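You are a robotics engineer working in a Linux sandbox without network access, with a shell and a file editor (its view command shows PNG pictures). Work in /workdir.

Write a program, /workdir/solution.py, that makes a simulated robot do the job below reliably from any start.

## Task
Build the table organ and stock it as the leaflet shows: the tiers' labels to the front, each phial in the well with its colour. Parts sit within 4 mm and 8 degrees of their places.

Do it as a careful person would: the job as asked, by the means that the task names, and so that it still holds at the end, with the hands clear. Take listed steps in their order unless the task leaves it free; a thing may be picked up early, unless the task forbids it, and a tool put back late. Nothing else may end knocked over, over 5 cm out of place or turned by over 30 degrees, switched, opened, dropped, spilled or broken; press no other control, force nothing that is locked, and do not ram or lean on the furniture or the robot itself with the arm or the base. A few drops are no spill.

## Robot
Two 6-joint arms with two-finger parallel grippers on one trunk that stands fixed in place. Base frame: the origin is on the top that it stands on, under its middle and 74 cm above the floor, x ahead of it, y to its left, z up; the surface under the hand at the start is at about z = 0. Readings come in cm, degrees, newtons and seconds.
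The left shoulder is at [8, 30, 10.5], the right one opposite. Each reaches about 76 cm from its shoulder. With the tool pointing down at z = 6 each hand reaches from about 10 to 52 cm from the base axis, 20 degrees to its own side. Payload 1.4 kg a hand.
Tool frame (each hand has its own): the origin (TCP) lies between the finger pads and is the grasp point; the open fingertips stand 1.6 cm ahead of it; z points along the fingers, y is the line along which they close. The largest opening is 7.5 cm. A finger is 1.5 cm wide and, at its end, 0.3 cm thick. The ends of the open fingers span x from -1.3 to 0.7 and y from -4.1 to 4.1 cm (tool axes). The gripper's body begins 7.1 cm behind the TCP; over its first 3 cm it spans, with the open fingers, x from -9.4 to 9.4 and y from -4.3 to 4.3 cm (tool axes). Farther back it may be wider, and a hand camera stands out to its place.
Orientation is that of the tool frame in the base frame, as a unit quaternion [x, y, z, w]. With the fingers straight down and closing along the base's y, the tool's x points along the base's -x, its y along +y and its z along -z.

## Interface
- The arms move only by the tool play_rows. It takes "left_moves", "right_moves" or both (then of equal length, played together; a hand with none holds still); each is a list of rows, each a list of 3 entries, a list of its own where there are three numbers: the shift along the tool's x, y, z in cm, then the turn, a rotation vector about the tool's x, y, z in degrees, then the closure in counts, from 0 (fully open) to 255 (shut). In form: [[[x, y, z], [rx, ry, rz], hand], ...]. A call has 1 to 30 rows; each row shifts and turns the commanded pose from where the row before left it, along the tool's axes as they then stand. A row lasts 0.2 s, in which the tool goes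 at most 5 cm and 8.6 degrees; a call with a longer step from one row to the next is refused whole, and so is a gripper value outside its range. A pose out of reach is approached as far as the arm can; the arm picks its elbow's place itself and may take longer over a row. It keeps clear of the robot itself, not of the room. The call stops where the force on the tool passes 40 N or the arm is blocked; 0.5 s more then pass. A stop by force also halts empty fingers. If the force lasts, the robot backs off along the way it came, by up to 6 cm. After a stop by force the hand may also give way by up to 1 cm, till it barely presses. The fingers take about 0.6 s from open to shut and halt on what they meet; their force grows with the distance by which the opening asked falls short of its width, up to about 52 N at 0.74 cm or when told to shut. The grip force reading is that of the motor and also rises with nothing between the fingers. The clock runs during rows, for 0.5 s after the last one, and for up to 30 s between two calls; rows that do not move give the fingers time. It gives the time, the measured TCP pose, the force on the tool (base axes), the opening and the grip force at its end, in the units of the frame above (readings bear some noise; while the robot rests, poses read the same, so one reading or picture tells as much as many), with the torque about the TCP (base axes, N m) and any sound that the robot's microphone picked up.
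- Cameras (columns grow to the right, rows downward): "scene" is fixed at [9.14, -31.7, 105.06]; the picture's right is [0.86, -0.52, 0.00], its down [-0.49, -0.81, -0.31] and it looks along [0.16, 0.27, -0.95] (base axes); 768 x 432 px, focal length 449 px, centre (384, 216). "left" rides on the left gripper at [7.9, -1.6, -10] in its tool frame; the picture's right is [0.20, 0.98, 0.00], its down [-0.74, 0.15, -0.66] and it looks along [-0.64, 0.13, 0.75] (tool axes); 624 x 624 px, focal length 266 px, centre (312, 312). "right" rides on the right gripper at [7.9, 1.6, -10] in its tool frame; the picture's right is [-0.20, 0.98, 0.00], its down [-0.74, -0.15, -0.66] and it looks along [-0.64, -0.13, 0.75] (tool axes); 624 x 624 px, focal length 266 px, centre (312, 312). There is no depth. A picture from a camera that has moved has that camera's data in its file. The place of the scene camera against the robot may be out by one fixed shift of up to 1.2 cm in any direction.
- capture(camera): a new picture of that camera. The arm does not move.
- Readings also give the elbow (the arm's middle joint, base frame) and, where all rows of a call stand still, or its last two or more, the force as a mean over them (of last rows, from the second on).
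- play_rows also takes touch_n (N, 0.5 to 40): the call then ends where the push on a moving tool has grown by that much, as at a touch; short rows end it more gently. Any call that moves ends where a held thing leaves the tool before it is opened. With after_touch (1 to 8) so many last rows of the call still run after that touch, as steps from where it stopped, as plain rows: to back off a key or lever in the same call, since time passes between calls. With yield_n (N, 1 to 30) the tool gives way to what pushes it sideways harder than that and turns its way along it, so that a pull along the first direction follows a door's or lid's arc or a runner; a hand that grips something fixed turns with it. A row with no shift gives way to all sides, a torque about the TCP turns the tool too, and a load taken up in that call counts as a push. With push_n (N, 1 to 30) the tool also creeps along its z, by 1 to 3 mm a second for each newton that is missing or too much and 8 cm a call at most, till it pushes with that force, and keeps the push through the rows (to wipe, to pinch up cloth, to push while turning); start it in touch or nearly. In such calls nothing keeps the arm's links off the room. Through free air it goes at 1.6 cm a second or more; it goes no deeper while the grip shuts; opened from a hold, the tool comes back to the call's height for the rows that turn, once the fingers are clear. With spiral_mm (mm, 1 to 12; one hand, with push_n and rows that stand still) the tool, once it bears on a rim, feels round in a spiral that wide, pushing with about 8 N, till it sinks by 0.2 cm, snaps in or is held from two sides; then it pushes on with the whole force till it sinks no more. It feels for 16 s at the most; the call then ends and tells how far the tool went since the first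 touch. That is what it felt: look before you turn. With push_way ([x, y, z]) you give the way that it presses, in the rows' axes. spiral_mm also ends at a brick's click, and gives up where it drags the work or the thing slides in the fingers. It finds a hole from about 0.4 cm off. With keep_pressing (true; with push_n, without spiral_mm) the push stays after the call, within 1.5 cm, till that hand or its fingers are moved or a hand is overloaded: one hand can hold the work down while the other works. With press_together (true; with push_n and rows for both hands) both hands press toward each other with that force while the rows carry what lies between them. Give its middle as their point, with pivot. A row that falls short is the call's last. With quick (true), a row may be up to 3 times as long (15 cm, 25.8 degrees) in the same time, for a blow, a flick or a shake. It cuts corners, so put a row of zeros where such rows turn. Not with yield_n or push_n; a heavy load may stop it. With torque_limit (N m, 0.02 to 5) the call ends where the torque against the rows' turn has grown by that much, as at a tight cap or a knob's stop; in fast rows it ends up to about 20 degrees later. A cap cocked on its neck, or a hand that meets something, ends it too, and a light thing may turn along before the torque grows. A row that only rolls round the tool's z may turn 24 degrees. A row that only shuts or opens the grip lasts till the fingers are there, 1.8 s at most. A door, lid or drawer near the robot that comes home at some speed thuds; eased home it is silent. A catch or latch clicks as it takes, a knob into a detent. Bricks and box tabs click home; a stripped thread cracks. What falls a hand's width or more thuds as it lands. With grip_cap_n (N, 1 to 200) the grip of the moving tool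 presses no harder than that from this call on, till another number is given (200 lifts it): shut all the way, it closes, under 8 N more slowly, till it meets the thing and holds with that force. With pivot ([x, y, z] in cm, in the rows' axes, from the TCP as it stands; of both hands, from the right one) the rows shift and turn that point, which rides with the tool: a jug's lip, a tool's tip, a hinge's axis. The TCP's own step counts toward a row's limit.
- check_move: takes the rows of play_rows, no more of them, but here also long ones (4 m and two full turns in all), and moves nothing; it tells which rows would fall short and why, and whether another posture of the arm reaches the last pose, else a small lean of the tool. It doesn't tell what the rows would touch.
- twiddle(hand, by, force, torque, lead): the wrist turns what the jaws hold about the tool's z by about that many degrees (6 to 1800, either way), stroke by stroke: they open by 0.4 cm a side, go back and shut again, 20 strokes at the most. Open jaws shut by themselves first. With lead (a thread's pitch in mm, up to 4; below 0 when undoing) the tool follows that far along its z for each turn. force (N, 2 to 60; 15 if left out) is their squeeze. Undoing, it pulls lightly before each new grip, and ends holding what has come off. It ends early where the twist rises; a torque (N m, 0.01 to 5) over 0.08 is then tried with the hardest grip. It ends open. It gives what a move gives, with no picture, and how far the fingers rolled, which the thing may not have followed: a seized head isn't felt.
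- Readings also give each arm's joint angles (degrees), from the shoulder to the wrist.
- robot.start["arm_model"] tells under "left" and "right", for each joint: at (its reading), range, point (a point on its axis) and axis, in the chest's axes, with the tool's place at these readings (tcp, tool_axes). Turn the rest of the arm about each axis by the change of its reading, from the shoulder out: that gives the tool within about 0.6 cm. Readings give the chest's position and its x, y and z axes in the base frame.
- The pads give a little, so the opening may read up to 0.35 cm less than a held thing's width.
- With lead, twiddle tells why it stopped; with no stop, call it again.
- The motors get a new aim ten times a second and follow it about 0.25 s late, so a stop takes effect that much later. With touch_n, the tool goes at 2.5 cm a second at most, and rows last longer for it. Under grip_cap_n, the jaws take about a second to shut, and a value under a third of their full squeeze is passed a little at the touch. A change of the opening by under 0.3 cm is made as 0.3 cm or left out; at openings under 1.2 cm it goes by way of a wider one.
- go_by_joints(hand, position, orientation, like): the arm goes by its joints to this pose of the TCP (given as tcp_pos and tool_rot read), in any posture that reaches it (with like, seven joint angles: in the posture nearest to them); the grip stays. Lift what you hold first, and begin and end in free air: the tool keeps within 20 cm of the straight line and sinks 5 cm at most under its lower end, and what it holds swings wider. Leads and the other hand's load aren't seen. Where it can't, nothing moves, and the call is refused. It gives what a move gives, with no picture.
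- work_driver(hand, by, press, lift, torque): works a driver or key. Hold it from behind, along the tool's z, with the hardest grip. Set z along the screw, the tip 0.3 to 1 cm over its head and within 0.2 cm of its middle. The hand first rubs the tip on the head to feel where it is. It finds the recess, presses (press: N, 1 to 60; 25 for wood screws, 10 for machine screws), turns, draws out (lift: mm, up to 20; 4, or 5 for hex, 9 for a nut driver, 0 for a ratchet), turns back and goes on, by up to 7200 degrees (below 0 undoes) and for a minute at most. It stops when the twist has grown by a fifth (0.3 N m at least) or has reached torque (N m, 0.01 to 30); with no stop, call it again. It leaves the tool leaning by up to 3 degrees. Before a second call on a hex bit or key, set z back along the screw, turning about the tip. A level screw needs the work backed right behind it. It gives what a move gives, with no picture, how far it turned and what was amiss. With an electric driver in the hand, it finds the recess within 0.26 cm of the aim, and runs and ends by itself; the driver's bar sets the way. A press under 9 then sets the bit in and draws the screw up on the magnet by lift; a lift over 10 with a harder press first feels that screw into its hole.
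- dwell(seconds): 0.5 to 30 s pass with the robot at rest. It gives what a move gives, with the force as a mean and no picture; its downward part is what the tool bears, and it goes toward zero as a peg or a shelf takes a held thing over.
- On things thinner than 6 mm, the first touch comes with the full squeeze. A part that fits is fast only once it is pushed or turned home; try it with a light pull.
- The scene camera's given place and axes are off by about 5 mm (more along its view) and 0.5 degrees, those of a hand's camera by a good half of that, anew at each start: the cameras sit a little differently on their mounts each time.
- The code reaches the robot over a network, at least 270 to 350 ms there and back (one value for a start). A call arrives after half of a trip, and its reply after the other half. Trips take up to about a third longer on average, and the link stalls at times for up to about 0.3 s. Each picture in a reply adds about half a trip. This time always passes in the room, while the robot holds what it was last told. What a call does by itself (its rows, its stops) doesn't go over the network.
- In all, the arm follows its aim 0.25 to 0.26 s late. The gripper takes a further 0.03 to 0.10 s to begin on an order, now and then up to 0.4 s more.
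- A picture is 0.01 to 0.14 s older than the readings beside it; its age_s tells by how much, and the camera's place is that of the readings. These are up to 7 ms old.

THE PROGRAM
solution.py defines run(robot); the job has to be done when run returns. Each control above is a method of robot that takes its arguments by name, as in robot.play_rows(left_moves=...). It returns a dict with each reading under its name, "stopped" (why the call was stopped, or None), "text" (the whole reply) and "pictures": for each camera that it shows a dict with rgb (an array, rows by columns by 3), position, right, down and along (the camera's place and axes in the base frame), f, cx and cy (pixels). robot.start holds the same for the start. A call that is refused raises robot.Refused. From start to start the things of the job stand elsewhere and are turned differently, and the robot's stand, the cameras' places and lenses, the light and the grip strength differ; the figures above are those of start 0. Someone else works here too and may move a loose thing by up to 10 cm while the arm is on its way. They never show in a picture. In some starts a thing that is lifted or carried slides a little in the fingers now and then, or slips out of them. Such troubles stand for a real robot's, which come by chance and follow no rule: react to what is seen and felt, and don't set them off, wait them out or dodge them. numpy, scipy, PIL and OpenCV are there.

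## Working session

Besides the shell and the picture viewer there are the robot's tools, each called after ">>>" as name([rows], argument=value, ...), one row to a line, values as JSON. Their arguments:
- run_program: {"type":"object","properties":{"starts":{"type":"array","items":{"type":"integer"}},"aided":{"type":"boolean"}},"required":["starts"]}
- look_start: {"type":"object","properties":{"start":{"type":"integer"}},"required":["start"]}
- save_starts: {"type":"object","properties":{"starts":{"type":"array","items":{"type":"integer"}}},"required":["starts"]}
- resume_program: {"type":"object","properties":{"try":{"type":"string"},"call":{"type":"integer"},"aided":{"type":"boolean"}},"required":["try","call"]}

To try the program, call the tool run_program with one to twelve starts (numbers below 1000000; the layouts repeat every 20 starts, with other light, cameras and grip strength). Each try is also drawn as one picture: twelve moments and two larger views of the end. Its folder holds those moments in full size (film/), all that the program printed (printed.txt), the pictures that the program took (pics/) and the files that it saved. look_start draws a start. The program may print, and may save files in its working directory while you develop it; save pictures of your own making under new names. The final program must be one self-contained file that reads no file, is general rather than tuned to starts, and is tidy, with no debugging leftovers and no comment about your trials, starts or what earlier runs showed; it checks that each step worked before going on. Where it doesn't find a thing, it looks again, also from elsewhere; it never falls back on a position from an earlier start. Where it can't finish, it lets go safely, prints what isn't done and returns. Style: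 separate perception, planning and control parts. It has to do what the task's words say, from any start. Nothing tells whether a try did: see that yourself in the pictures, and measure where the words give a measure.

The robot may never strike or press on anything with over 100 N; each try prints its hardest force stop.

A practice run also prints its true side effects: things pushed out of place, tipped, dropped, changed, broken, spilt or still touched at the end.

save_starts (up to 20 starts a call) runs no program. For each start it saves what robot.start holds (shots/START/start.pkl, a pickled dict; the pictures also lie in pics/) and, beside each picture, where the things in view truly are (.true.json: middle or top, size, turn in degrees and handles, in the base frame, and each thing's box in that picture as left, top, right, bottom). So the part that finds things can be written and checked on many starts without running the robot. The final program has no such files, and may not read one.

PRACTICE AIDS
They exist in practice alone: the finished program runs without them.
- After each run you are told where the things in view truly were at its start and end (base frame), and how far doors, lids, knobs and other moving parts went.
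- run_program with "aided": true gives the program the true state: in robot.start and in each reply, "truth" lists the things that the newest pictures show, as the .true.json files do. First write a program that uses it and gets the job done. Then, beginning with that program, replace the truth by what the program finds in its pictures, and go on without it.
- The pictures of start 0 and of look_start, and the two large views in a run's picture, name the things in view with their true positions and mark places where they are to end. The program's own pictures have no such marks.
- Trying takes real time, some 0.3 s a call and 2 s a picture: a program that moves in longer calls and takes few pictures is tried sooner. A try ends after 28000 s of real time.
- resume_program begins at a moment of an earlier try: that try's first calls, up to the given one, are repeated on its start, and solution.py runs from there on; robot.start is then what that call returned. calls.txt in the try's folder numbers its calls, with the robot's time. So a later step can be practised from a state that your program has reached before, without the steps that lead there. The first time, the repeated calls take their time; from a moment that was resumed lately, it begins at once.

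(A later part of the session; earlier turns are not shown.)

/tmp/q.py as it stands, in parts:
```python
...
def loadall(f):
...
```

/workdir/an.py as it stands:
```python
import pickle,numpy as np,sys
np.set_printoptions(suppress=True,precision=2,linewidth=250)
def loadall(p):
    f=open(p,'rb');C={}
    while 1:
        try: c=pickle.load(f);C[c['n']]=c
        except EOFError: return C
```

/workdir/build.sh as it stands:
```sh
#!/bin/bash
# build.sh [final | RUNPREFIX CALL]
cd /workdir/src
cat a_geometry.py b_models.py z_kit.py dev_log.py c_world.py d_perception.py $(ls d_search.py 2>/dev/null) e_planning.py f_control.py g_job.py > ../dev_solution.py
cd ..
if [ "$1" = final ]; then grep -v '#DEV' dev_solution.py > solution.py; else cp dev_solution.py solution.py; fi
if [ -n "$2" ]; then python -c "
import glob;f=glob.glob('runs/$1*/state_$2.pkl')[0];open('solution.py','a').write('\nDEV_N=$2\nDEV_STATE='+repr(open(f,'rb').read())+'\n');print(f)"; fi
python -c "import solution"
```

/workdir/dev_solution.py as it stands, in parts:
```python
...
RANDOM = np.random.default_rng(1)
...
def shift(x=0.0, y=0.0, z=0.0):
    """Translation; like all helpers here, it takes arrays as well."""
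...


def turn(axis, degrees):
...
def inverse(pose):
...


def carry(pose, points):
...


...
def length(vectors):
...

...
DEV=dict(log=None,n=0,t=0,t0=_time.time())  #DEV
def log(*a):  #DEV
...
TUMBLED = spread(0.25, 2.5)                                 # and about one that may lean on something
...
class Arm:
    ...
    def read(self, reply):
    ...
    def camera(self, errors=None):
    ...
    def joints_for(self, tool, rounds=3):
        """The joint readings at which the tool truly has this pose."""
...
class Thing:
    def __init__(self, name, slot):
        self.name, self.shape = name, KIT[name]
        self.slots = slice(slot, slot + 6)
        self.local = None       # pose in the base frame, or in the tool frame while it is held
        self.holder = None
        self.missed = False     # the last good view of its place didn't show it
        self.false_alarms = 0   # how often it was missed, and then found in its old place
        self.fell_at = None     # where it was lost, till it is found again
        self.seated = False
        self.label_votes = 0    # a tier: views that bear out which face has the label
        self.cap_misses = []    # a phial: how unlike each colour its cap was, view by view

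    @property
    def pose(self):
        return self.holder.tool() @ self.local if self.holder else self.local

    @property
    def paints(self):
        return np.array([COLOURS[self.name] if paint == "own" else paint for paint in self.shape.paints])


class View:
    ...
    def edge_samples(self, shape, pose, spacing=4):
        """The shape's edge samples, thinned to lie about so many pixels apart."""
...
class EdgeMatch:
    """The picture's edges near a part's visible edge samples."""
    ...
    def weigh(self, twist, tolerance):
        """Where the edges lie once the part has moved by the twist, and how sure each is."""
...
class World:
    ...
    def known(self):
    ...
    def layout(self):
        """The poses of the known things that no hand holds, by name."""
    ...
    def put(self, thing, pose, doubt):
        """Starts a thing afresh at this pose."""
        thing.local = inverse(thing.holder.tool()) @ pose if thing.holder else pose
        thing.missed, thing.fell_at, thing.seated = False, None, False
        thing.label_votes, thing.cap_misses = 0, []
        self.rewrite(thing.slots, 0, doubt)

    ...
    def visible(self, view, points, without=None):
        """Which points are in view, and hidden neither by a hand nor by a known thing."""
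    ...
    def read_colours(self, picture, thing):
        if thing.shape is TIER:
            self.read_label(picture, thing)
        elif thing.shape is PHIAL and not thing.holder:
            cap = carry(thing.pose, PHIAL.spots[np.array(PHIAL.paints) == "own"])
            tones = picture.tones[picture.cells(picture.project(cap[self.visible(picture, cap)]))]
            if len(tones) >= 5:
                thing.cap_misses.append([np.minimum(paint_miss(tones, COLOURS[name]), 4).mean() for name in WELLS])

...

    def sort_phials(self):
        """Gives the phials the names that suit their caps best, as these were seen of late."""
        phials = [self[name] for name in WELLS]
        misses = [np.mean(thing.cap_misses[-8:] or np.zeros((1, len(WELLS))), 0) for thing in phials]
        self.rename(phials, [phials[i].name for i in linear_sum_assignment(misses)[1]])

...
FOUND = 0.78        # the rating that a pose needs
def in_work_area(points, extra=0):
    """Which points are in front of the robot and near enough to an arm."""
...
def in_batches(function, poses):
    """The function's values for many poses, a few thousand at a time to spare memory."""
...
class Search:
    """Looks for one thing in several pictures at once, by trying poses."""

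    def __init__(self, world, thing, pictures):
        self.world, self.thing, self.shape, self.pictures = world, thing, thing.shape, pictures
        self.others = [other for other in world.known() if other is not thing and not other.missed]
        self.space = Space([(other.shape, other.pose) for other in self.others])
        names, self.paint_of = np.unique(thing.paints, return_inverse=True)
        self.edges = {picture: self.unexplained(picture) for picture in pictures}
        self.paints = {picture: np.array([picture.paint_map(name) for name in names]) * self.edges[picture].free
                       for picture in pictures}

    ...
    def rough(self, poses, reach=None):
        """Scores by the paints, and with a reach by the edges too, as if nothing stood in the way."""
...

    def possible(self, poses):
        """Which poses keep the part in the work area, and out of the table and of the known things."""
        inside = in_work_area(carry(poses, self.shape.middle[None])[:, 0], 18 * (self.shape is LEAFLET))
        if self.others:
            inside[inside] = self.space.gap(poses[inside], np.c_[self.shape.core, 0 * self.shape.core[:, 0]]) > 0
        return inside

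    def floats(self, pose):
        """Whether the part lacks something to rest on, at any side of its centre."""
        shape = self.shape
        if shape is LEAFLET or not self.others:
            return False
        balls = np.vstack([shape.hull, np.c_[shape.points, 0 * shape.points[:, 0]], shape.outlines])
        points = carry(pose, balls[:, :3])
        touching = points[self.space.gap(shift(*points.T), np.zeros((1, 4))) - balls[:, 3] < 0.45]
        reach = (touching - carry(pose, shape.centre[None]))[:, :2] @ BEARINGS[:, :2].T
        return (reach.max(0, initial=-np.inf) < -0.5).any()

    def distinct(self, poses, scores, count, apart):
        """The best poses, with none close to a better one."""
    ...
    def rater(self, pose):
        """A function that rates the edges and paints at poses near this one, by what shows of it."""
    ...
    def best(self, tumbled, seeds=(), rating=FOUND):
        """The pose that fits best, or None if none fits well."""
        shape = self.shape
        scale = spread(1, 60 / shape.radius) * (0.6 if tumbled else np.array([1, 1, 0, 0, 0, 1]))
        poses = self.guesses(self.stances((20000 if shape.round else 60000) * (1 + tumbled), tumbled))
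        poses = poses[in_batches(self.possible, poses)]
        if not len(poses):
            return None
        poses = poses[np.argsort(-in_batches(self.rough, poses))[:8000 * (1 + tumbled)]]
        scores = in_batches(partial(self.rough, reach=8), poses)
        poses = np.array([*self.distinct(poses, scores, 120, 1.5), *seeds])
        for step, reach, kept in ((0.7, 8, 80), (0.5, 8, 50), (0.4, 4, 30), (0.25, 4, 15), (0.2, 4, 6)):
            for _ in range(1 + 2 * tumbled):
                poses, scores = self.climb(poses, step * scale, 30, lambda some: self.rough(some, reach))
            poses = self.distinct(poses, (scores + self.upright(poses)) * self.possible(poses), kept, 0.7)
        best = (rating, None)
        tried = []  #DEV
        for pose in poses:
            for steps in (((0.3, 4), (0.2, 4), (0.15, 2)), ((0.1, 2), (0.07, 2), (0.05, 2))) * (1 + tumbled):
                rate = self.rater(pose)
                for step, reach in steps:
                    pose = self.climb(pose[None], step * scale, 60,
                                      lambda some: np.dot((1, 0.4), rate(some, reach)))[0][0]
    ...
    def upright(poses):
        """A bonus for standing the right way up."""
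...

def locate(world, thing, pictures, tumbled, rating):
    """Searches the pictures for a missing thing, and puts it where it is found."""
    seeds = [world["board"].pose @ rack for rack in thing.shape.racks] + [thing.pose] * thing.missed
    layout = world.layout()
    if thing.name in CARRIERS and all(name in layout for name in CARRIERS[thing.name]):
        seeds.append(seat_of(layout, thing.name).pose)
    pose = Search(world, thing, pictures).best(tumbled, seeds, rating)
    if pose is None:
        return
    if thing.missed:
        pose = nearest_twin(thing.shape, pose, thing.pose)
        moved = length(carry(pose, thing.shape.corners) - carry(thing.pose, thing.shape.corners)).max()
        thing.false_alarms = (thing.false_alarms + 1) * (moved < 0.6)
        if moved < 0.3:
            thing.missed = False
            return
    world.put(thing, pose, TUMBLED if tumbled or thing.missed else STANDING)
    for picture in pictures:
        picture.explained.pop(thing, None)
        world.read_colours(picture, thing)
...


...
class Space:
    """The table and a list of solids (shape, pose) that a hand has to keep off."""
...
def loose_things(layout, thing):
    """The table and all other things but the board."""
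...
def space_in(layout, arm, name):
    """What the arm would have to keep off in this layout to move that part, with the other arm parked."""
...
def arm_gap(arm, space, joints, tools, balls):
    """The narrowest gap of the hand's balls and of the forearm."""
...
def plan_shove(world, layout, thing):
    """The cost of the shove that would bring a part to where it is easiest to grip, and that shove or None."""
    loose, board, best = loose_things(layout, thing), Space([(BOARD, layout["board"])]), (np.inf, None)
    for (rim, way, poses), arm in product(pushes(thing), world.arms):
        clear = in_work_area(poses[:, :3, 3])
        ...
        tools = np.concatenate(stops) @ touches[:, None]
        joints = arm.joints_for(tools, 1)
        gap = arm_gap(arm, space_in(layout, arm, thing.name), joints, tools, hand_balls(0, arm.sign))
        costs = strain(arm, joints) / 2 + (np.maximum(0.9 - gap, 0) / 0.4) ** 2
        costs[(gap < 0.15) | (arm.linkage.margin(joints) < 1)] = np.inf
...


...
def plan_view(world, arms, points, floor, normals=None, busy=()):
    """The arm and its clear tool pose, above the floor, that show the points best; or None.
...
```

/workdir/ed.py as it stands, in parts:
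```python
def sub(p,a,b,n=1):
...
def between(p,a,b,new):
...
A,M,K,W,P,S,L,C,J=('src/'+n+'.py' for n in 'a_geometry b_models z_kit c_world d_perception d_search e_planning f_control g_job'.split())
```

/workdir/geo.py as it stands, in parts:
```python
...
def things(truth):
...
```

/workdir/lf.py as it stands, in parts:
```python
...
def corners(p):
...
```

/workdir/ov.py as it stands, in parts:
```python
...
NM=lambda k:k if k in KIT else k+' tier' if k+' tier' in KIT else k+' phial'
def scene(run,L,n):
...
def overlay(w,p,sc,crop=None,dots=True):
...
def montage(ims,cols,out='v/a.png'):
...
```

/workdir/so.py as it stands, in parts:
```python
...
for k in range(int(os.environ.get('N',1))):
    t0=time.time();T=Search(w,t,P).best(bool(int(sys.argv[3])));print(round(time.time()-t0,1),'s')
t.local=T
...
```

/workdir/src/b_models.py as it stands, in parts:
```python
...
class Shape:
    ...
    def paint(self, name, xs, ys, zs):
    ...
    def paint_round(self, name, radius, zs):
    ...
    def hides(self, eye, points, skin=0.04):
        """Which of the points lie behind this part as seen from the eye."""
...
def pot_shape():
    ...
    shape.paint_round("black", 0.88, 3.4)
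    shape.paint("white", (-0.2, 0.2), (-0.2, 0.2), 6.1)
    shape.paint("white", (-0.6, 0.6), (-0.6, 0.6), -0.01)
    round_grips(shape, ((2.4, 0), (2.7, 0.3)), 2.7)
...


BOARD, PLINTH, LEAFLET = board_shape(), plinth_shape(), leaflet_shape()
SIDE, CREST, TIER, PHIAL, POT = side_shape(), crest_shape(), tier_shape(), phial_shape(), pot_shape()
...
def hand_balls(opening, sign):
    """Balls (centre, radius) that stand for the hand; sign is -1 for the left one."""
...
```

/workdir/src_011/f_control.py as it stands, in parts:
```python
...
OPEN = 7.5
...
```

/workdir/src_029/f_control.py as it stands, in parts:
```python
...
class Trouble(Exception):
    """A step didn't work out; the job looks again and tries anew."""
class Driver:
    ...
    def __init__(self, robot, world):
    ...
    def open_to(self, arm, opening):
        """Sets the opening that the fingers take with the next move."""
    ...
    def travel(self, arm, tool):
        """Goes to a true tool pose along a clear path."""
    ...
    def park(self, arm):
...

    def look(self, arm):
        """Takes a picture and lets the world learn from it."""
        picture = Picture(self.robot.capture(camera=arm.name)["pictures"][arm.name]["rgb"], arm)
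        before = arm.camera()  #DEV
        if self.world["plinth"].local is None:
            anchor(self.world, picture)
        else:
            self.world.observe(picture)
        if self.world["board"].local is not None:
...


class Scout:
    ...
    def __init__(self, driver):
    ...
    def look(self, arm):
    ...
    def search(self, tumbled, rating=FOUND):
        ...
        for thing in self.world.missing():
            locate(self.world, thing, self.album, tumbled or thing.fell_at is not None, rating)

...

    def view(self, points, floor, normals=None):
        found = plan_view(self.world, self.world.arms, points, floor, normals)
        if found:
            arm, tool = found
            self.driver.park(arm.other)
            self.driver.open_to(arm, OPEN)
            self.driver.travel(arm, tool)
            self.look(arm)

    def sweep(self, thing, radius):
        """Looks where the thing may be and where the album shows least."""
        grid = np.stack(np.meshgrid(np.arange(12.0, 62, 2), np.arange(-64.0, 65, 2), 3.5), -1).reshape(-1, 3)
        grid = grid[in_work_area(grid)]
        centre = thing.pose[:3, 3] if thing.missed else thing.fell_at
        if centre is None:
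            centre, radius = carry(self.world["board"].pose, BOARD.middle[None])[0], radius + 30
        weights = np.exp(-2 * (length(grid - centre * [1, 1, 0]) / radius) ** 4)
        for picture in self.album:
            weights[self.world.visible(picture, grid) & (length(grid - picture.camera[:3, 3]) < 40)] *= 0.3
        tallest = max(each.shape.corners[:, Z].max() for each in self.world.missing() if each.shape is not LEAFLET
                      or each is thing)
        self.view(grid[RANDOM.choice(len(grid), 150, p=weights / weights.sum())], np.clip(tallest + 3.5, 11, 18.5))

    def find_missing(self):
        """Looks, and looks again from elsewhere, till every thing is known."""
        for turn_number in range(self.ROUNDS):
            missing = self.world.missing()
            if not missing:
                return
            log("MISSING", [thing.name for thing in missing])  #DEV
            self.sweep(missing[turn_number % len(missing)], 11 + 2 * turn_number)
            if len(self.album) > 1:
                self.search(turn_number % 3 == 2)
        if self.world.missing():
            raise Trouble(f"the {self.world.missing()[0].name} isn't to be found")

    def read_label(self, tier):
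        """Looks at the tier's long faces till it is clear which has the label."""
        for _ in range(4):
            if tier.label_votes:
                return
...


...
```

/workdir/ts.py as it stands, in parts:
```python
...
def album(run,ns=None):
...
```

View /workdir/v/a.png

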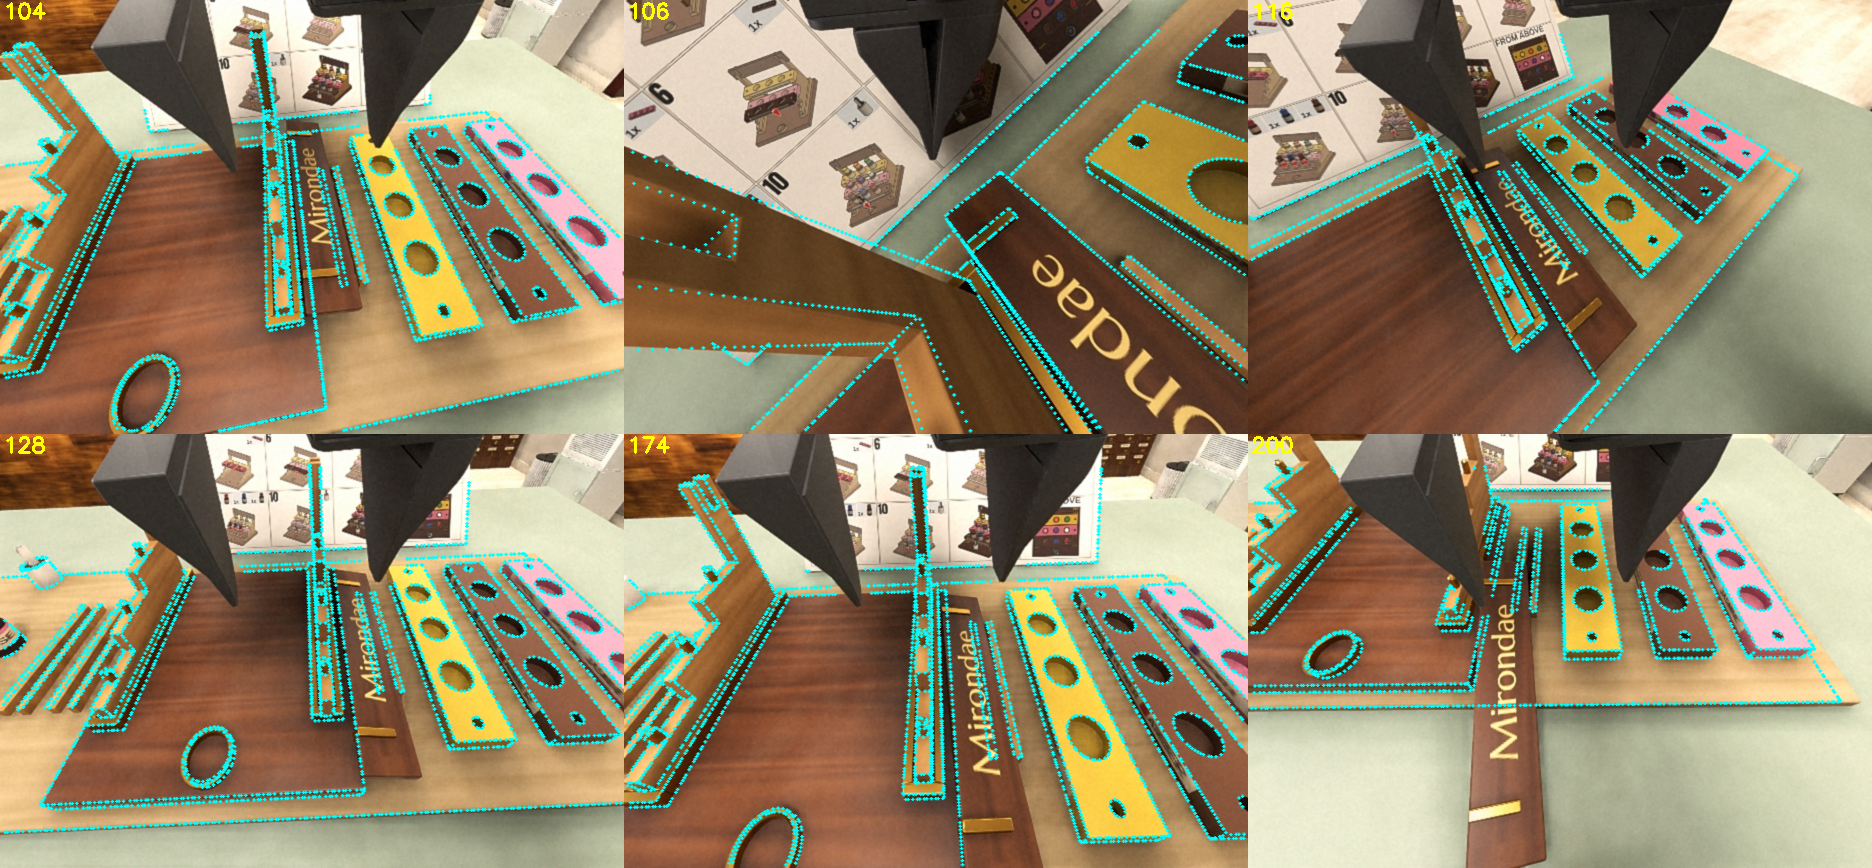

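```bash
cd /workdir && export OMP_NUM_THREADS=1 && python - <<'E'
from ed import *
sub(W,'''        self.fell_at = None     # where it was lost, till it is found again
''','''        self.fell_at = None     # where it was lost, till it is found again and seen from close by
''')
sub(W,'''    @property
    def paints(self):''','''    @property
    def last_place(self):
        """Where a missing thing was last known to be, or None."""
        return self.pose[:3, 3] if self.missed and self.fell_at is None else self.fell_at

    @property
    def paints(self):''')
sub(P,'''        thing.missed, thing.fell_at, thing.seated = False, None, False
        thing.label_votes, thing.cap_misses = 0, []
''','''        thing.missed, thing.seated, thing.label_votes, thing.cap_misses = False, False, 0, []
''')
sub(P,'''            self.read_label(picture, thing)
''','''            self.read_label(picture, thing)
        elif thing.shape is CREST and not thing.holder:
            self.read_collars(picture, thing)
''')
sub(P,'''    def sort_phials(self):''','''    def read_collars(self, picture, crest):
        """The collars reach the top edge only; turns the crest over if they show at the other edge."""
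        over, found = crest.pose @ shift(z=CREST.middle[Z]) @ turn(Y, 180) @ shift(z=-CREST.middle[Z]), []
        for pose in (crest.pose, over):
            points, tangents = picture.edge_samples(CREST, pose, 2)
            seen = (abs(points[:, X]) > 0.6) & (points[:, Z] > 3.1) & (abs(tangents[:, Z]) > 0.9)
            seen &= self.visible(picture, carry(pose, points), crest)
            seen &= ~CREST.hides((inverse(pose) @ picture.camera)[:3, 3], points)
            if seen.sum() < 8:
                return
            found.append(EdgeMatch(picture, pose, points[seen], tangents[seen], 4).weigh(np.zeros(6), 1.5)[1].mean())
        DEV.setdefault('collars', []).append(found)  #DEV
        if found[1] > found[0] + 0.3:
            log("  CREST TURNED OVER", found)  #DEV
            self.put(crest, over, TUMBLED / 2)

    def sort_phials(self):''')
sub(S,'''    def __init__(self, world, thing, pictures):
        self.world, self.thing, self.shape, self.pictures = world, thing, thing.shape, pictures
''','''    def __init__(self, world, thing, pictures, radius=np.inf):
        self.world, self.thing, self.shape, self.pictures = world, thing, thing.shape, pictures
        self.radius = radius    # round its last place, if it has one
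''')
sub(S,'''        """Which poses keep the part in the work area, and out of the table and of the known things."""
        inside = in_work_area(carry(poses, self.shape.middle[None])[:, 0], 18 * (self.shape is LEAFLET))
''','''        """Which poses keep the part in the searched area, and out of the table and of the known things."""
        middles = carry(poses, self.shape.middle[None])[:, 0]
        inside = in_work_area(middles, 18 * (self.shape is LEAFLET))
        if self.thing.last_place is not None:
            inside &= length((middles - self.thing.last_place)[:, :2]) < self.radius
''')
sub(S,'''def locate(world, thing, pictures, tumbled, rating):''','''def locate(world, thing, pictures, tumbled, rating, radius):''')
sub(S,'''Search(world, thing, pictures).best(tumbled, seeds, rating)''','''Search(world, thing, pictures, radius).best(tumbled, seeds, rating)''')
sub(C,'''    def look(self, arm):
        picture = self.driver.look(arm)
        if picture.matched:
            self.album = self.album[-7:] + [picture]

    def search(self, tumbled, rating=FOUND):''','''    def look(self, arm):
        """Returns the things that the picture bore out."""
        picture = self.driver.look(arm)
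        if picture.matched:
            self.album = self.album[-7:] + [picture]
        return picture.matched

    def search(self, tumbled, rating=FOUND, radius=np.inf):''')
sub(C,'''tumbled or thing.fell_at is not None, rating)''','''tumbled or thing.fell_at is not None, rating, radius)''')
between(C,'''    def view(self, points, floor, normals=None):''','''    def read_label(self, tier):''','''    def view(self, points, floor, normals=None):
        """Looks at the points, with the hand above the floor; returns the things that the picture bore out."""
        found = plan_view(self.world, self.world.arms, points, floor, normals)
        if not found:
            return {}
        arm, tool = found
        self.driver.park(arm.other)
        self.driver.open_to(arm, OPEN)
        self.driver.travel(arm, tool)
        return self.look(arm)

    def view_from_above(self, points, thing):
        """Looks down on the points, high enough to pass over this thing and over the missing parts."""
        parts = [thing, *(each for each in self.world.missing() if each.shape is not LEAFLET)]
        tallest = max(part.shape.corners[:, Z].max() for part in parts)
        return self.view(points, np.clip(tallest + 3.5, 11, 18.5), np.array([0, 0, 1]))

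    def sweep(self, thing, radius):
        """Looks where the thing may be and where the album shows least."""
        grid = np.stack(np.meshgrid(np.arange(12.0, 62, 2), np.arange(-64.0, 65, 2), 3.5), -1).reshape(-1, 3)
        grid, centre = grid[in_work_area(grid)], thing.last_place
        if centre is None:
            centre, radius = carry(self.world["board"].pose, BOARD.middle[None])[0], radius + 30
        weights = np.exp(-2 * (length(grid - centre * [1, 1, 0]) / radius) ** 4)
        for picture in self.album:
            weights[self.world.visible(picture, grid) & (length(grid - picture.camera[:3, 3]) < 40)] *= 0.3
        self.view_from_above(grid[RANDOM.choice(len(grid), 150, p=weights / weights.sum())], thing)

    def confirm(self, thing):
        """Has a close look at a thing that has been found after a fall."""
        if thing in self.view_from_above(carry(thing.pose, thing.shape.points[::5]), thing) or thing.false_alarms > 1:
            thing.fell_at = None
        else:
            log("NOT CONFIRMED", thing.name)  #DEV
            thing.missed = True

    def find_missing(self):
        """Looks, and looks again from elsewhere and farther afield, till every thing is known."""
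        for turn_number in range(self.ROUNDS + 1):
            for thing in self.world.known():
                if thing.fell_at is not None and not thing.missed:
                    self.confirm(thing)
            missing = self.world.missing()
            if not missing:
                return
            log("MISSING", [thing.name for thing in missing])  #DEV
            if turn_number < self.ROUNDS:
                self.sweep(missing[turn_number % len(missing)], 11 + 2 * turn_number)
                if len(self.album) > 1:
                    self.search(turn_number % 3 == 2, radius=20 + 5 * turn_number)
        raise Trouble(f"the {missing[0].name} isn't to be found")

''')
sub(L,'''    loose, board, best = loose_things(layout, thing), Space([(BOARD, layout["board"])]), (np.inf, None)
''','''    loose, board, best = loose_things(layout, thing), Space([(BOARD, layout["board"])]), (np.inf, None)
''')
sub(L,'''        joints = arm.joints_for(tools, 1)
        gap = arm_gap(arm, space_in(layout, arm, thing.name), joints, tools, hand_balls(0, arm.sign))
''','''        joints, balls = arm.joints_for(tools, 1), hand_balls(0, arm.sign)
        balls[:, 3] += np.clip(-0.15 * balls[:, Z], 0, 0.6)     # a pushing hand sways
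        gap = arm_gap(arm, space_in(layout, arm, thing.name), joints, tools, balls)
''')
E
cat ed.py; ./build.sh; grep -n "def view" -A3 src/f_control.py | head; sed -i 's/T=Search(w,t,P)/T=Search(w,t,P,float(os.environ.get("R",20)))/' so.py
FELL='[33,-3,10]' N=6 R=25 python so.py 030_start71 'right side' 1 84 86;  FELL='[37.4,-23,25]' N=5 R=25 python so.py 030_start43 crest 1 108 110; FELL='[37.4,-23,25]' N=4 R=30 python so.py 030_start43 crest 1 108 110 112
```

```text
def sub(p,a,b,n=1):
    s=open(p).read();assert s.count(a)>=1,(p,a);open(p,'w').write(s.replace(a,b) if n==0 else s.replace(a,b,n))
def between(p,a,b,new):
    s=open(p).read();i=s.index(a);j=s.index(b,i);open(p,'w').write(s[:i]+new+s[j:])
A,M,K,W,P,S,L,C,J=('src/'+n+'.py' for n in 'a_geometry b_models z_kit c_world d_perception d_search e_planning f_control g_job'.split())
208:    def view(self, points, floor, normals=None):
209-        """Looks at the points, with the hand above the floor; returns the things that the picture bore out."""
210-        found = plan_view(self.world, self.world.arms, points, floor, normals)
211-        if not found:
--
219:    def view_from_above(self, points, thing):
220-        """Looks down on the points, high enough to pass over this thing and over the missing parts."""
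221-        parts = [thing, *(each for each in self.world.missing() if each.shape is not LEAFLET)]
222-        tallest = max(part.shape.corners[:, Z].max() for part in parts)
  search right side FOUND 1 1.14  0.84 [ 33.07 -10.8    4.01] 6 0.08
2.6 s
  search right side none 1 0.82 FLOATS 0.46 [25.66  2.52  9.89] 43 -0.54
2.0 s
  search right side FOUND 1 1.14  0.84 [ 33.11 -10.76   3.88] 5 0.07
2.1 s
  search right side none 1 0.89 FLOATS 0.57 [34.06 -6.26  9.65] -171 0.9
2.1 s
  search right side none 1 0.9 FLOATS 0.57 [33.84 -6.24  9.52] -172 0.91
2.1 s
  search right side FOUND 1 1.09  0.8 [ 33.17 -10.71   3.42] 4 0.0
2.1 s
  search crest none 1 0.75 FLOATS 0.48 [ 48.32 -40.26  13.06] -100 0.88
2.1 s
  search crest none 1 0.77 FLOATS 0.52 [ 50.12 -40.68  12.54] 70 0.98
1.9 s
  search crest none 1 0.85 FLOATS 0.6 [ 48.23 -39.76  14.88] 72 1.0
1.9 s
  search crest none 1 0.79 FLOATS 0.55 [ 50.96 -40.96  13.33] 71 1.0
1.9 s
  search crest none 1 0.84 FLOATS 0.55 [ 46.55 -39.21  16.17] 72 1.0
1.9 s
  search crest none 1 0.77 FLOATS 0.51 [ 54.66 -44.54  14.7 ] 75 0.97
2.9 s
  search crest none 1 0.77 FLOATS 0.54 [ 56.15 -44.32  13.9 ] -147 0.97
2.5 s
  search crest none 1 0.86 FLOATS 0.61 [ 49.99 -41.28  16.32] -151 0.99
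2.5 s
  search crest none 1 0.81 FLOATS 0.56 [ 55.15 -45.7   14.59] 29 0.98
2.5 s
```

```bash
cd /workdir && export OMP_NUM_THREADS=1 && cat > sb.py <<'E'
# sb.py [reps] [part i/n]: benchmark of the search on recorded falls
from ov import *
import ov,re,time,os
def cases():
    out=[]
    for run in sorted(glob.glob('runs/02[3-9]*')+glob.glob('runs/0[3-9]*')):
        if not os.path.exists(run+'/looks.pkl') or not os.path.exists(run+'/log.txt'): continue
        txt=open(run+'/log.txt').read()
        if not re.search('slipped out|dropped on|SHOVE',txt): continue
        L=loadall(run+'/looks.pkl');ns=sorted(L)
        for i,n in enumerate(ns[1:-3],1):
            gone=set(L[ns[i-1]]['poses'])-set(L[n]['poses'])
            for name in gone:
                if name in L[ns[i+1]]['poses']: continue
                back=[m for m in ns[i:] if name in L[m]['poses']]
                if len(back)<3: continue
                ref=L[ns[i+1]]['poses']['board'];l=L[back[1]]
                T=ref@inverse(l['poses']['board'])@l['poses'][name]
                if 'start71' in run and name=='right side': T=None
                out.append((run,name,ns[i:i+2],T))
    return out
if __name__=='__main__':
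  reps=int(sys.argv[1]);part=sys.argv[2] if len(sys.argv)>2 else '0/1';pi,pn=map(int,part.split('/'));tot=[0,0,0];t0=time.time()
  for run,name,ns,T in cases()[pi::pn]:
    L=loadall(run+'/looks.pkl');P=[];ref=L[ns[-1]]['poses']
    try:
      for n in ns:
        w,a,p=scene(run,L,n);p.camera=ref['board']@inverse(L[n]['poses']['board'])@p.camera;P.append(p)
    except Exception as e: print(run,e);continue
    t=w[NM(name)];c=np.array([33.1,-10.8,3.9]) if T is None else carry(T,t.shape.middle[None])[0];t.fell_at=c+[4,5,0];res=''
    for k in range(reps):
        F=Search(w,t,P,25).best(True)
        r=1 if F is None else 0 if length(carry(F,t.shape.middle[None])[0]-c)<1.5 else 2
        tot[r]+=1;res+='+-X'[r]
    print(run[5:],name,ns,c,'' if T is None else round(T[2,2],2),res,flush=True)
  print('ok/none/wrong',tot,round((time.time()-t0)/sum(tot),1),'s each')
E
(python sb.py 3 0/2 > /tmp/s0.txt 2>&1 &  python sb.py 3 1/2 > /tmp/s1.txt 2>&1; wait); cat /tmp/s0.txt /tmp/s1.txt
```

```text
023_start83 crest [101, 103] [ 28.99 -28.59   3.25] 1.0 +++
023_start84 heart tier [172, 174] [ 35.4  -44.31   2.05] 1.0 +++
026_start120 crest [141, 143] [ 34.52 -23.09   3.49] 1.0 +++
026_start120 white phial [436, 439] [29.8  18.1   2.53] -0.01 +++
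026_start126 base tier [327, 329] [ 33.35 -37.32   2.02] 1.0 +++
026_start126 blue phial [663, 665] [35.78 25.36  4.16] 1.0 +++
026_start126 pot [794, 796] [41.29 21.75  4.23] 1.0 +++
026_start130 heart tier [298, 300] [ 36.57 -45.58   2.04] 1.0 +++
026_start133 green phial [265, 267] [32.16 26.78  4.3 ] 1.0 +++
026_start133 red phial [542, 545] [25.   12.57  4.21] 1.0 +++
026_start138 crest [151, 153] [ 63.28 -43.95   5.17] 0.92 ---
026_start138 heart tier [280, 282] [ 33.54 -45.04   2.08] 1.0 +++
026_start138 blue phial [691, 693] [30.4  25.7   2.64] 0.01 ++X
026_start138 pot [882, 884] [32.83 13.16  2.64] 0.01 XX+
029_start141 crest [12, 14] [ 39.13 -27.45   2.4 ] -0.16 +++
030_start40 crest [114, 116] [ 32.79 -21.58   2.84] -0.2 ++X
030_start40 crest [170, 172] [ 22.83 -22.33   1.78] -0.04 XXX
030_start40 crest [198, 200] [ 22.66 -22.27   2.69] 0.17 +++
030_start43 crest [156, 158] [ 43.45 -31.01   1.47] 0.22 +++
030_start47 crest [106, 109] [32.47 -6.16  4.04] -0.0 +++
030_start71 crest [51, 53] [ 45.77 -43.08   1.63] -0.05 --+
030_start77 crest [106, 108] [31.38 -0.57  3.65] 0.01 +++
ok/none/wrong [54, 5, 7] 1.9 s each
023_start83 base tier [219, 221] [ 33.64 -39.73   2.  ] 1.0 +++
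023_start91 heart tier [228, 230] [ 38.63 -46.03   2.1 ] 1.0 +++
026_start120 orange phial [358, 360] [28.66 20.74  4.28] 1.0 +++
026_start120 pot [700, 702] [45.74 20.64  4.17] 1.0 +++
026_start126 white phial [478, 481] [29.82  7.14  3.81] 0.03 +++
026_start126 brown phial [713, 715] [26.78 13.3   2.54] -0.0 +++
026_start130 crest [198, 200] [ 36.45 -23.91   3.39] 1.0 +-+
026_start133 left side [79, 82] [34.79  7.52  8.65] 1.0 +++
026_start133 purple phial [408, 410] [31.24 26.35  2.62] -0.02 +++
026_start133 pot [657, 659] [44.81 16.46  4.18] 1.0 +++
026_start138 head tier [232, 234] [ 35.03 -29.11   2.04] 1.0 +++
026_start138 orange phial [415, 417] [22.66 22.    4.31] 1.0 +++
026_start138 brown phial [713, 715] [24.73 57.13  2.27] -0.52 ---
026_start141 crest [112, 114] [ 39.41 -23.23   2.78] 0.03 -++
030_start40 crest [102, 104] [ 32.64 -21.38   2.95] 0.12 XXX
030_start40 crest [126, 128] [ 32.75 -21.56   2.92] -0.22 ++-
030_start40 crest [185, 187] [ 22.67 -22.21   2.59] 0.11 +++
030_start43 crest [108, 110] [ 42.08 -28.39   2.01] -0.25 ---
030_start43 crest [168, 170] [ 43.45 -30.99   1.48] 0.22 +++
030_start62 crest [104, 107] [ 50.11 -17.99   1.17] -0.25 +++
030_start71 right side [84, 86] [ 33.1 -10.8   3.9]  +--
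ok/none/wrong [49, 11, 3] 1.9 s each
```

```bash
cd /workdir && export OMP_NUM_THREADS=1 && python - <<'E'
from ed import *
sub(S,'''    def possible(self, poses):
        """Which poses keep the part in the searched area, and out of the table and of the known things."""
''','''    def possible(self, poses, sunk=0.0):
        """Which poses keep the part in the searched area, near a support and at most so deep in it."""
''')
sub(S,'''            inside[inside] = self.space.gap(poses[inside], np.c_[self.shape.core, 0 * self.shape.core[:, 0]]) > 0
''','''            gaps = self.space.gap(poses[inside], np.c_[self.shape.core, 0 * self.shape.core[:, 0]])
            inside[inside] = (gaps > -sunk) & ((gaps < 2.2) | (self.shape is LEAFLET))
''')
sub(S,'''        poses = poses[in_batches(self.possible, poses)]
''','''        poses = poses[in_batches(partial(self.possible, sunk=0.5 * tumbled), poses)]
''')
sub(S,'''(scores + self.upright(poses)) * self.possible(poses), kept, 0.7)''','''(scores + self.upright(poses)) * self.possible(poses, step * tumbled),
                                  kept * (1 + tumbled), 0.7)''')
sub(S,'''self.distinct(poses, scores, 120, 1.5)''','''self.distinct(poses, scores, 120 * (1 + tumbled), 1.5)''')
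sub('sb.py',"if len(back)<3: continue","if len(back)<3 or (run[5:],ns[i]) in (('030_start40',102),('030_start40',170),('026_start138',151),('026_start138',713)): continue")
sub('sb.py',"  for run,name,ns,T in cases()[pi::pn]:","  C=[c for c in cases() if 'ALL' in os.environ or c[3] is None or c[3][2,2]<.9 or c[1]=='crest']\n  for run,name,ns,T in C[pi::pn]:")
E
./build.sh; (python sb.py 4 0/2 > /tmp/s0.txt 2>&1 &  python sb.py 4 1/2 > /tmp/s1.txt 2>&1; wait); cat /tmp/s0.txt /tmp/s1.txt
```

```text
023_start83 crest [101, 103] [ 28.99 -28.59   3.25] 1.0 ++++
026_start120 white phial [436, 439] [29.8  18.1   2.53] -0.01 ++++
026_start126 brown phial [713, 715] [26.78 13.3   2.54] -0.0 ++++
026_start133 purple phial [408, 410] [31.24 26.35  2.62] -0.02 ++-+
026_start138 pot [882, 884] [32.83 13.16  2.64] 0.01 XXXX
029_start141 crest [12, 14] [ 39.13 -27.45   2.4 ] -0.16 ++++
030_start40 crest [126, 128] [ 32.75 -21.56   2.92] -0.22 ++++
030_start40 crest [198, 200] [ 22.66 -22.27   2.69] 0.17 ++++
030_start43 crest [156, 158] [ 43.45 -31.01   1.47] 0.22 ++++
030_start47 crest [106, 109] [32.47 -6.16  4.04] -0.0 ++++
030_start71 crest [51, 53] [ 45.77 -43.08   1.63] -0.05 -++-
030_start77 crest [106, 108] [31.38 -0.57  3.65] 0.01 XX++
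ok/none/wrong [39, 3, 6] 2.8 s each
026_start120 crest [141, 143] [ 34.52 -23.09   3.49] 1.0 +++-
026_start126 white phial [478, 481] [29.82  7.14  3.81] 0.03 ++++
026_start130 crest [198, 200] [ 36.45 -23.91   3.39] 1.0 -+++
026_start138 blue phial [691, 693] [30.4  25.7   2.64] 0.01 ++++
026_start141 crest [112, 114] [ 39.41 -23.23   2.78] 0.03 ++++
030_start40 crest [114, 116] [ 32.79 -21.58   2.84] -0.2 ++++
030_start40 crest [185, 187] [ 22.67 -22.21   2.59] 0.11 ++++
030_start43 crest [108, 110] [ 42.08 -28.39   2.01] -0.25 ----
030_start43 crest [168, 170] [ 43.45 -30.99   1.48] 0.22 ++++
030_start62 crest [104, 107] [ 50.11 -17.99   1.17] -0.25 ++++
030_start71 right side [84, 86] [ 33.1 -10.8   3.9]  -+-+
ok/none/wrong [36, 8, 0] 3.2 s each
```

```bash
cd /workdir && export OMP_NUM_THREADS=1 && cat > sd.py <<'E'
from sb import *
import ov
ov.log=print
for run,name,ns,T in cases():
    if not any(a.split(':')[0] in run and int(a.split(':')[1])==ns[0] for a in sys.argv[1:]): continue
    L=loadall(run+'/looks.pkl');P=[];ref=L[ns[-1]]['poses']
    for n in ns:
        w,a,p=scene(run,L,n);p.camera=ref['board']@inverse(L[n]['poses']['board'])@p.camera;P.append(p)
    t=w[NM(name)];c=np.array([33.1,-10.8,3.9]) if T is None else carry(T,t.shape.middle[None])[0];t.fell_at=c+[4,5,0]
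    while T is None: T=Search(w,t,P,25).best(True)
    s=Search(w,t,P,25);print(run,name,c,'true rough',[round(s.rough(T[None],r)[0],2) for r in (None,8,4)],np.round(s.rater(T)(T,2),2),s.possible(T[None]))
    d0=s.distinct
    def err(Q): return abs(np.sort(carry(Q,t.shape.corners),1)-np.sort(carry(T,t.shape.corners),0)).max((1,2))
    def d(poses,scores,count,apart):
        e=err(poses);i=e.argmin();r=d0(poses,scores,count,apart)
        print('   ',len(poses),'near',round(e[i],1),'score',round(scores[i],2),'rank',(scores>scores[i]).sum(),'top',round(scores.max(),2),'kept near',round(err(r).min(),1),(err(r)<3).sum());return r
    s.distinct=d
    for k in range(2): F=s.best(True)
    t.local=F if F is not None else T
    montage([overlay(w,p,1) for p in P],3,f'v/{run[-3:]}.png')
E
python sd.py 030_start71:84 030_start43:108 030_start77:106 026_start138:882
```

```text
runs/026_start138 pot [32.83 13.16  2.64] true rough [0.19, 0.94, 0.94] [0.84 0.42] [ True]
    14080 near 1.0 score 0.58 rank 1528 top 0.96 kept near 1.4 30
    240 near 0.8 score 0.85 rank 26 top 0.97 kept near 1.5 21
    160 near 1.2 score 0.75 rank 59 top 0.98 kept near 1.7 12
    100 near 1.1 score 0.92 rank 5 top 0.99 kept near 1.4 7
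    60 near 1.4 score 0.94 rank 2 top 0.99 kept near 1.4 2
    30 near 1.4 score 0.96 rank 1 top 0.99 kept near 1.4 1
  search pot FOUND 1 1.05  0.88 [32.94 13.15  2.59] 11 -0.12
    14003 near 1.0 score 0.59 rank 1337 top 0.9 kept near 1.3 26
    240 near 1.0 score 0.82 rank 48 top 0.98 kept near 1.0 18
    160 near 0.8 score 0.89 rank 16 top 0.99 kept near 1.2 11
    100 near 1.2 score 0.68 rank 34 top 0.97 kept near 1.2 5
    60 near 1.1 score 0.7 rank 23 top 0.99 kept near 1.1 5
    30 near 1.1 score 0.71 rank 20 top 1.0 kept near 1.1 4
  search pot FOUND 1 1.09  0.87 [35.6  13.54  2.36] 95 0.09
runs/030_start43 crest [ 42.08 -28.39   2.01] true rough [0.26, 0.83, 0.75] [0.64 0.62] [ True]
    16000 near 0.8 score 0.65 rank 689 top 0.95 kept near 1.1 3
    240 near 1.8 score 0.82 rank 125 top 1.06 kept near 1.8 3
    160 near 1.4 score 0.87 rank 81 top 1.08 kept near 1.4 3
    100 near 1.3 score 0.78 rank 65 top 0.94 kept near 4.3 0
    60 near 3.9 score 0.82 rank 43 top 0.95 kept near 14.1 0
    30 near 14.1 score 0.91 rank 4 top 0.95 kept near 14.1 0
  search crest none 1 0.77 FLOATS 0.56 [ 50.82 -43.55   8.86] -169 0.99
    16000 near 0.8 score 0.73 rank 200 top 0.99 kept near 0.8 3
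    240 near 1.3 score 0.82 rank 128 top 1.11 kept near 1.3 3
    160 near 0.9 score 0.87 rank 85 top 1.12 kept near 0.9 3
    100 near 1.0 score 0.83 rank 40 top 0.96 kept near 1.0 3
    60 near 1.4 score 0.85 rank 29 top 0.97 kept near 1.4 1
    30 near 1.2 score 0.85 rank 27 top 0.97 kept near 11.7 0
  search crest none 1 0.73  0.48 [ 35.39 -28.41   6.13] -173 -0.44
  search right side FOUND 1 1.07  0.77 [ 33.2  -10.72   3.48] 5 -0.04
runs/030_start71 right side [ 33.1 -10.8   3.9] true rough [0.36, 1.08, 1.05] [0.77 0.74] [ True]
    16000 near 1.0 score 0.68 rank 9193 top 1.06 kept near 1.1 3
    240 near 0.3 score 1.08 rank 21 top 1.18 kept near 0.3 3
    160 near 0.3 score 1.08 rank 26 top 1.18 kept near 0.3 1
    100 near 0.4 score 1.07 rank 0 top 1.07 kept near 0.4 1
    60 near 0.5 score 1.07 rank 0 top 1.07 kept near 0.5 1
    30 near 0.7 score 1.08 rank 0 top 1.08 kept near 0.7 1
  search right side FOUND 1 1.14  0.84 [ 33.06 -10.74   3.87] 5 0.07
    16000 near 1.0 score 0.9 rank 194 top 1.04 kept near 1.0 4
    240 near 0.9 score 1.01 rank 77 top 1.18 kept near 0.9 4
    160 near 0.1 score 1.07 rank 30 top 1.16 kept near 0.1 4
    100 near 0.5 score 1.05 rank 0 top 1.05 kept near 0.5 2
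    60 near 0.7 score 1.06 rank 0 top 1.06 kept near 0.7 2
    30 near 0.7 score 1.06 rank 0 top 1.06 kept near 0.7 2
  search right side FOUND 1 1.13  0.83 [ 33.11 -10.77   3.82] 5 0.06
runs/030_start77 crest [31.38 -0.57  3.65] true rough [0.38, 0.91, 0.85] [0.58 0.8 ] [ True]
    16000 near 0.8 score 0.89 rank 1 top 0.93 kept near 0.8 9
    240 near 0.5 score 0.87 rank 91 top 1.04 kept near 0.5 5
    160 near 0.7 score 0.94 rank 24 top 1.07 kept near 0.7 8
    100 near 0.6 score 0.91 rank 1 top 0.94 kept near 0.6 7
    60 near 0.7 score 0.92 rank 1 top 0.95 kept near 0.7 7
    30 near 0.7 score 0.92 rank 1 top 0.95 kept near 0.7 4
  search crest FOUND 1 1.02  0.71 [31.94 -0.4   3.53] 134 -0.05
    16000 near 1.7 score 0.71 rank 706 top 0.94 kept near 1.8 9
    240 near 0.8 score 0.93 rank 24 top 1.02 kept near 0.8 9
    160 near 0.6 score 0.88 rank 63 top 1.03 kept near 0.6 9
    100 near 0.5 score 0.91 rank 0 top 0.91 kept near 0.5 8
    60 near 0.8 score 0.82 rank 15 top 0.91 kept near 0.8 7
    30 near 0.8 score 0.86 rank 3 top 0.92 kept near 0.8 7
  search crest FOUND 1 1.02  0.71 [31.93 -0.41  3.48] 144 -0.03
```

```bash
cd /workdir && export OMP_NUM_THREADS=1 && awk '$1>=875' runs/026_start138/log.txt | grep -E "look|search|MOVE|TROUBLE" | cut -c1-120 | head -24; python ov.py 026_start138 2 3 r882:150,200,450,500 r884:150,200,450,500 886:150,200,450,500
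```

```text
875   look l [-0.01  0.   -0.01] [ 0.    0.02 -0.04] 3 pot:63/56
878 TROUBLE dropped on purpose
882   look l [-0.03 -0.06  0.02] [-0.19  0.05 -0.16] 4 
884   look l [ 0.04  0.03 -0.01] [ 0.25 -0.12  0.25] 14 
884   search pot FOUND 1 1.08 0.87 [35.58 13.67  2.77] 0 0.13
884 TROUBLE there is no way to move the pot
886   look l [-0.04 -0.02  0.03] [-0.13  0.1   0.04] 12 
886   search pot FOUND 0 1.04 0.87 [32.89 13.06  2.6 ] -167 0.0
886 TROUBLE there is no way to move the pot
888   look l [0.02 0.02 0.  ] [ 0.07  0.05 -0.28] 8 
888 TROUBLE there is no way to move the pot
890   look l [-0.01 -0.02 -0.02] [-0.14  0.07 -0.01] 8 
890 TROUBLE there is no way to move the pot
892   look l [ 0.02 -0.01 -0.03] [ 0.07 -0.08 -0.02] 10 
892 TROUBLE there is no way to move the pot
894   look l [-0.01 -0.02  0.02] [ 0.1  -0.09  0.38] 13 
894 TROUBLE there is no way to move the pot
896   look l [0.02 0.02 0.  ] [-0.02  0.01 -0.11] 8 
896 TROUBLE there is no way to move the pot
898   look l [ 0.01 -0.01 -0.02] [-0.1   0.11 -0.25] 9 
898 TROUBLE there is no way to move the pot
900   look l [-0.   -0.01 -0.01] [ 0.01 -0.09  0.27] 10 
900 TROUBLE there is no way to move the pot
900   search pot FOUND 0 1.09 0.9 [32.86 13.18  2.6 ] -81 -0.01
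```

View /workdir/v/138.png

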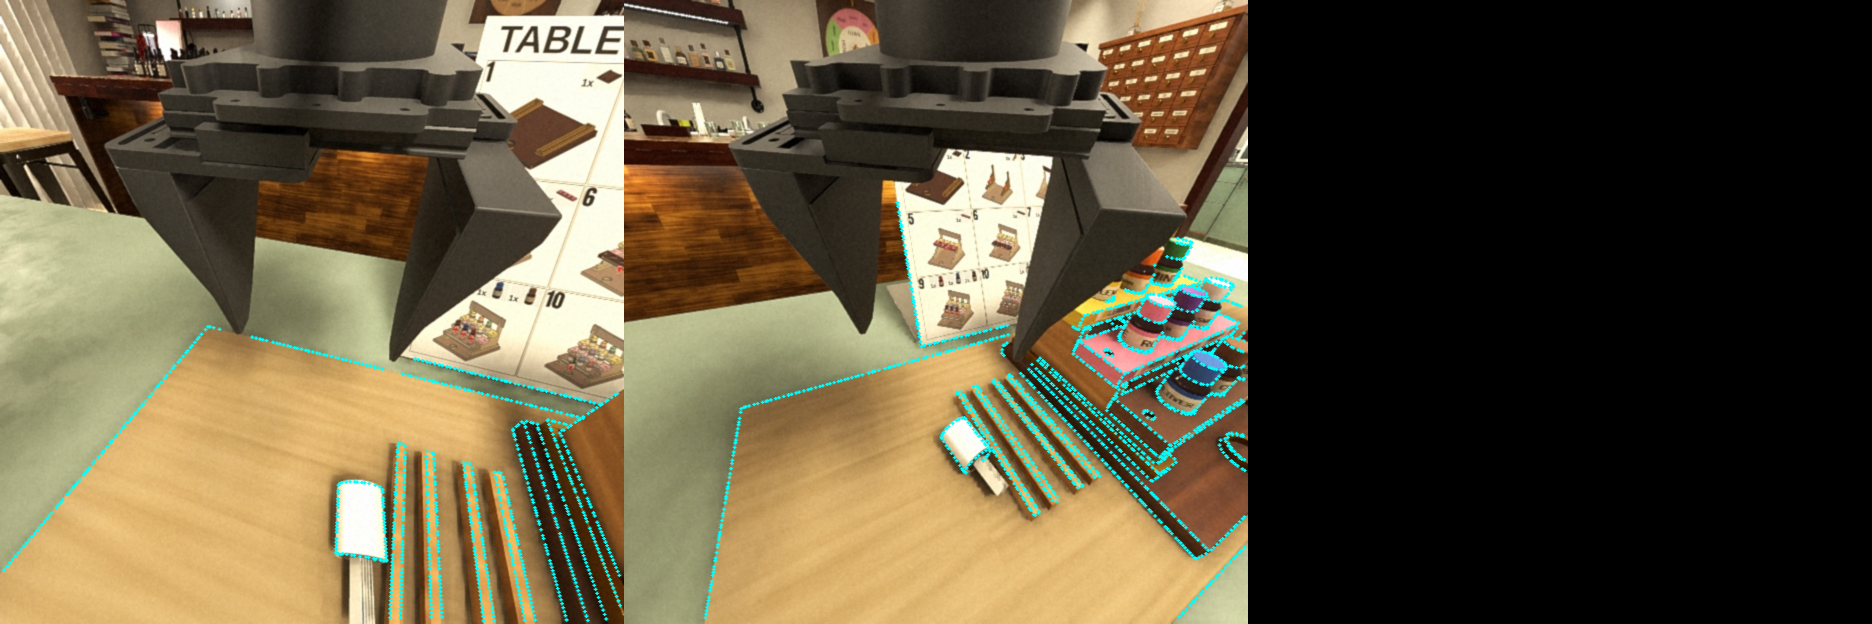

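```bash
cd /workdir && export OMP_NUM_THREADS=1 && python - <<'E'
from ed import *
sub(M,'''    shape.paint("white", (-0.2, 0.2), (-0.2, 0.2), 6.1)
''','''    shape.paint_round("white", 0.58, (4.5, 5.5))
    shape.paint("white", (-0.2, 0.2), (-0.2, 0.2), 6.1)
''')
sub(S,'''    def floats(self, pose):
        """Whether the part lacks something to rest on, at any side of its centre."""''','''    def floats(self, pose, within=0.45):
        """Whether the part lacks something to rest on, at any side of its centre."""''')
sub(S,'''- balls[:, 3] < 0.45]''','''- balls[:, 3] < within]''')
sub(S,'''            poses = self.distinct(poses, (scores + self.upright(poses)) * self.possible(poses, step * tumbled),
                                  kept * (1 + tumbled), 0.7)
''','''            scores = (scores + self.upright(poses)) * self.possible(poses, step * tumbled)
            if tumbled and reach < 8:
                scores -= [0.2 * self.floats(pose, 0.45 + 2 * step) for pose in poses]
            poses = self.distinct(poses, scores, kept * (1 + tumbled), 0.7)
''')
E
./build.sh; (python sb.py 4 0/2 > /tmp/s0.txt 2>&1 &  python sb.py 4 1/2 > /tmp/s1.txt 2>&1; wait); cat /tmp/s0.txt /tmp/s1.txt
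```

```text
023_start83 crest [101, 103] [ 28.99 -28.59   3.25] 1.0 ++++
026_start120 white phial [436, 439] [29.8  18.1   2.53] -0.01 ++++
026_start126 brown phial [713, 715] [26.78 13.3   2.54] -0.0 ++++
026_start133 purple phial [408, 410] [31.24 26.35  2.62] -0.02 ++-+
026_start138 pot [882, 884] [32.83 13.16  2.64] 0.01 ++++
029_start141 crest [12, 14] [ 39.13 -27.45   2.4 ] -0.16 ++++
030_start40 crest [126, 128] [ 32.75 -21.56   2.92] -0.22 ++++
030_start40 crest [198, 200] [ 22.66 -22.27   2.69] 0.17 ++++
030_start43 crest [156, 158] [ 43.45 -31.01   1.47] 0.22 ++++
030_start47 crest [106, 109] [32.47 -6.16  4.04] -0.0 ++++
030_start71 crest [51, 53] [ 45.77 -43.08   1.63] -0.05 +++X
030_start77 crest [106, 108] [31.38 -0.57  3.65] 0.01 XX++
ok/none/wrong [44, 1, 3] 3.2 s each
026_start120 crest [141, 143] [ 34.52 -23.09   3.49] 1.0 ++++
026_start126 white phial [478, 481] [29.82  7.14  3.81] 0.03 ++++
026_start130 crest [198, 200] [ 36.45 -23.91   3.39] 1.0 -+++
026_start138 blue phial [691, 693] [30.4  25.7   2.64] 0.01 ++++
026_start141 crest [112, 114] [ 39.41 -23.23   2.78] 0.03 ++++
030_start40 crest [114, 116] [ 32.79 -21.58   2.84] -0.2 ++++
030_start40 crest [185, 187] [ 22.67 -22.21   2.59] 0.11 ++++
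030_start43 crest [108, 110] [ 42.08 -28.39   2.01] -0.25 ----
030_start43 crest [168, 170] [ 43.45 -30.99   1.48] 0.22 ++++
030_start62 crest [104, 107] [ 50.11 -17.99   1.17] -0.25 ++++
030_start71 right side [84, 86] [ 33.1 -10.8   3.9]  -+-+
ok/none/wrong [37, 7, 0] 3.6 s each
```

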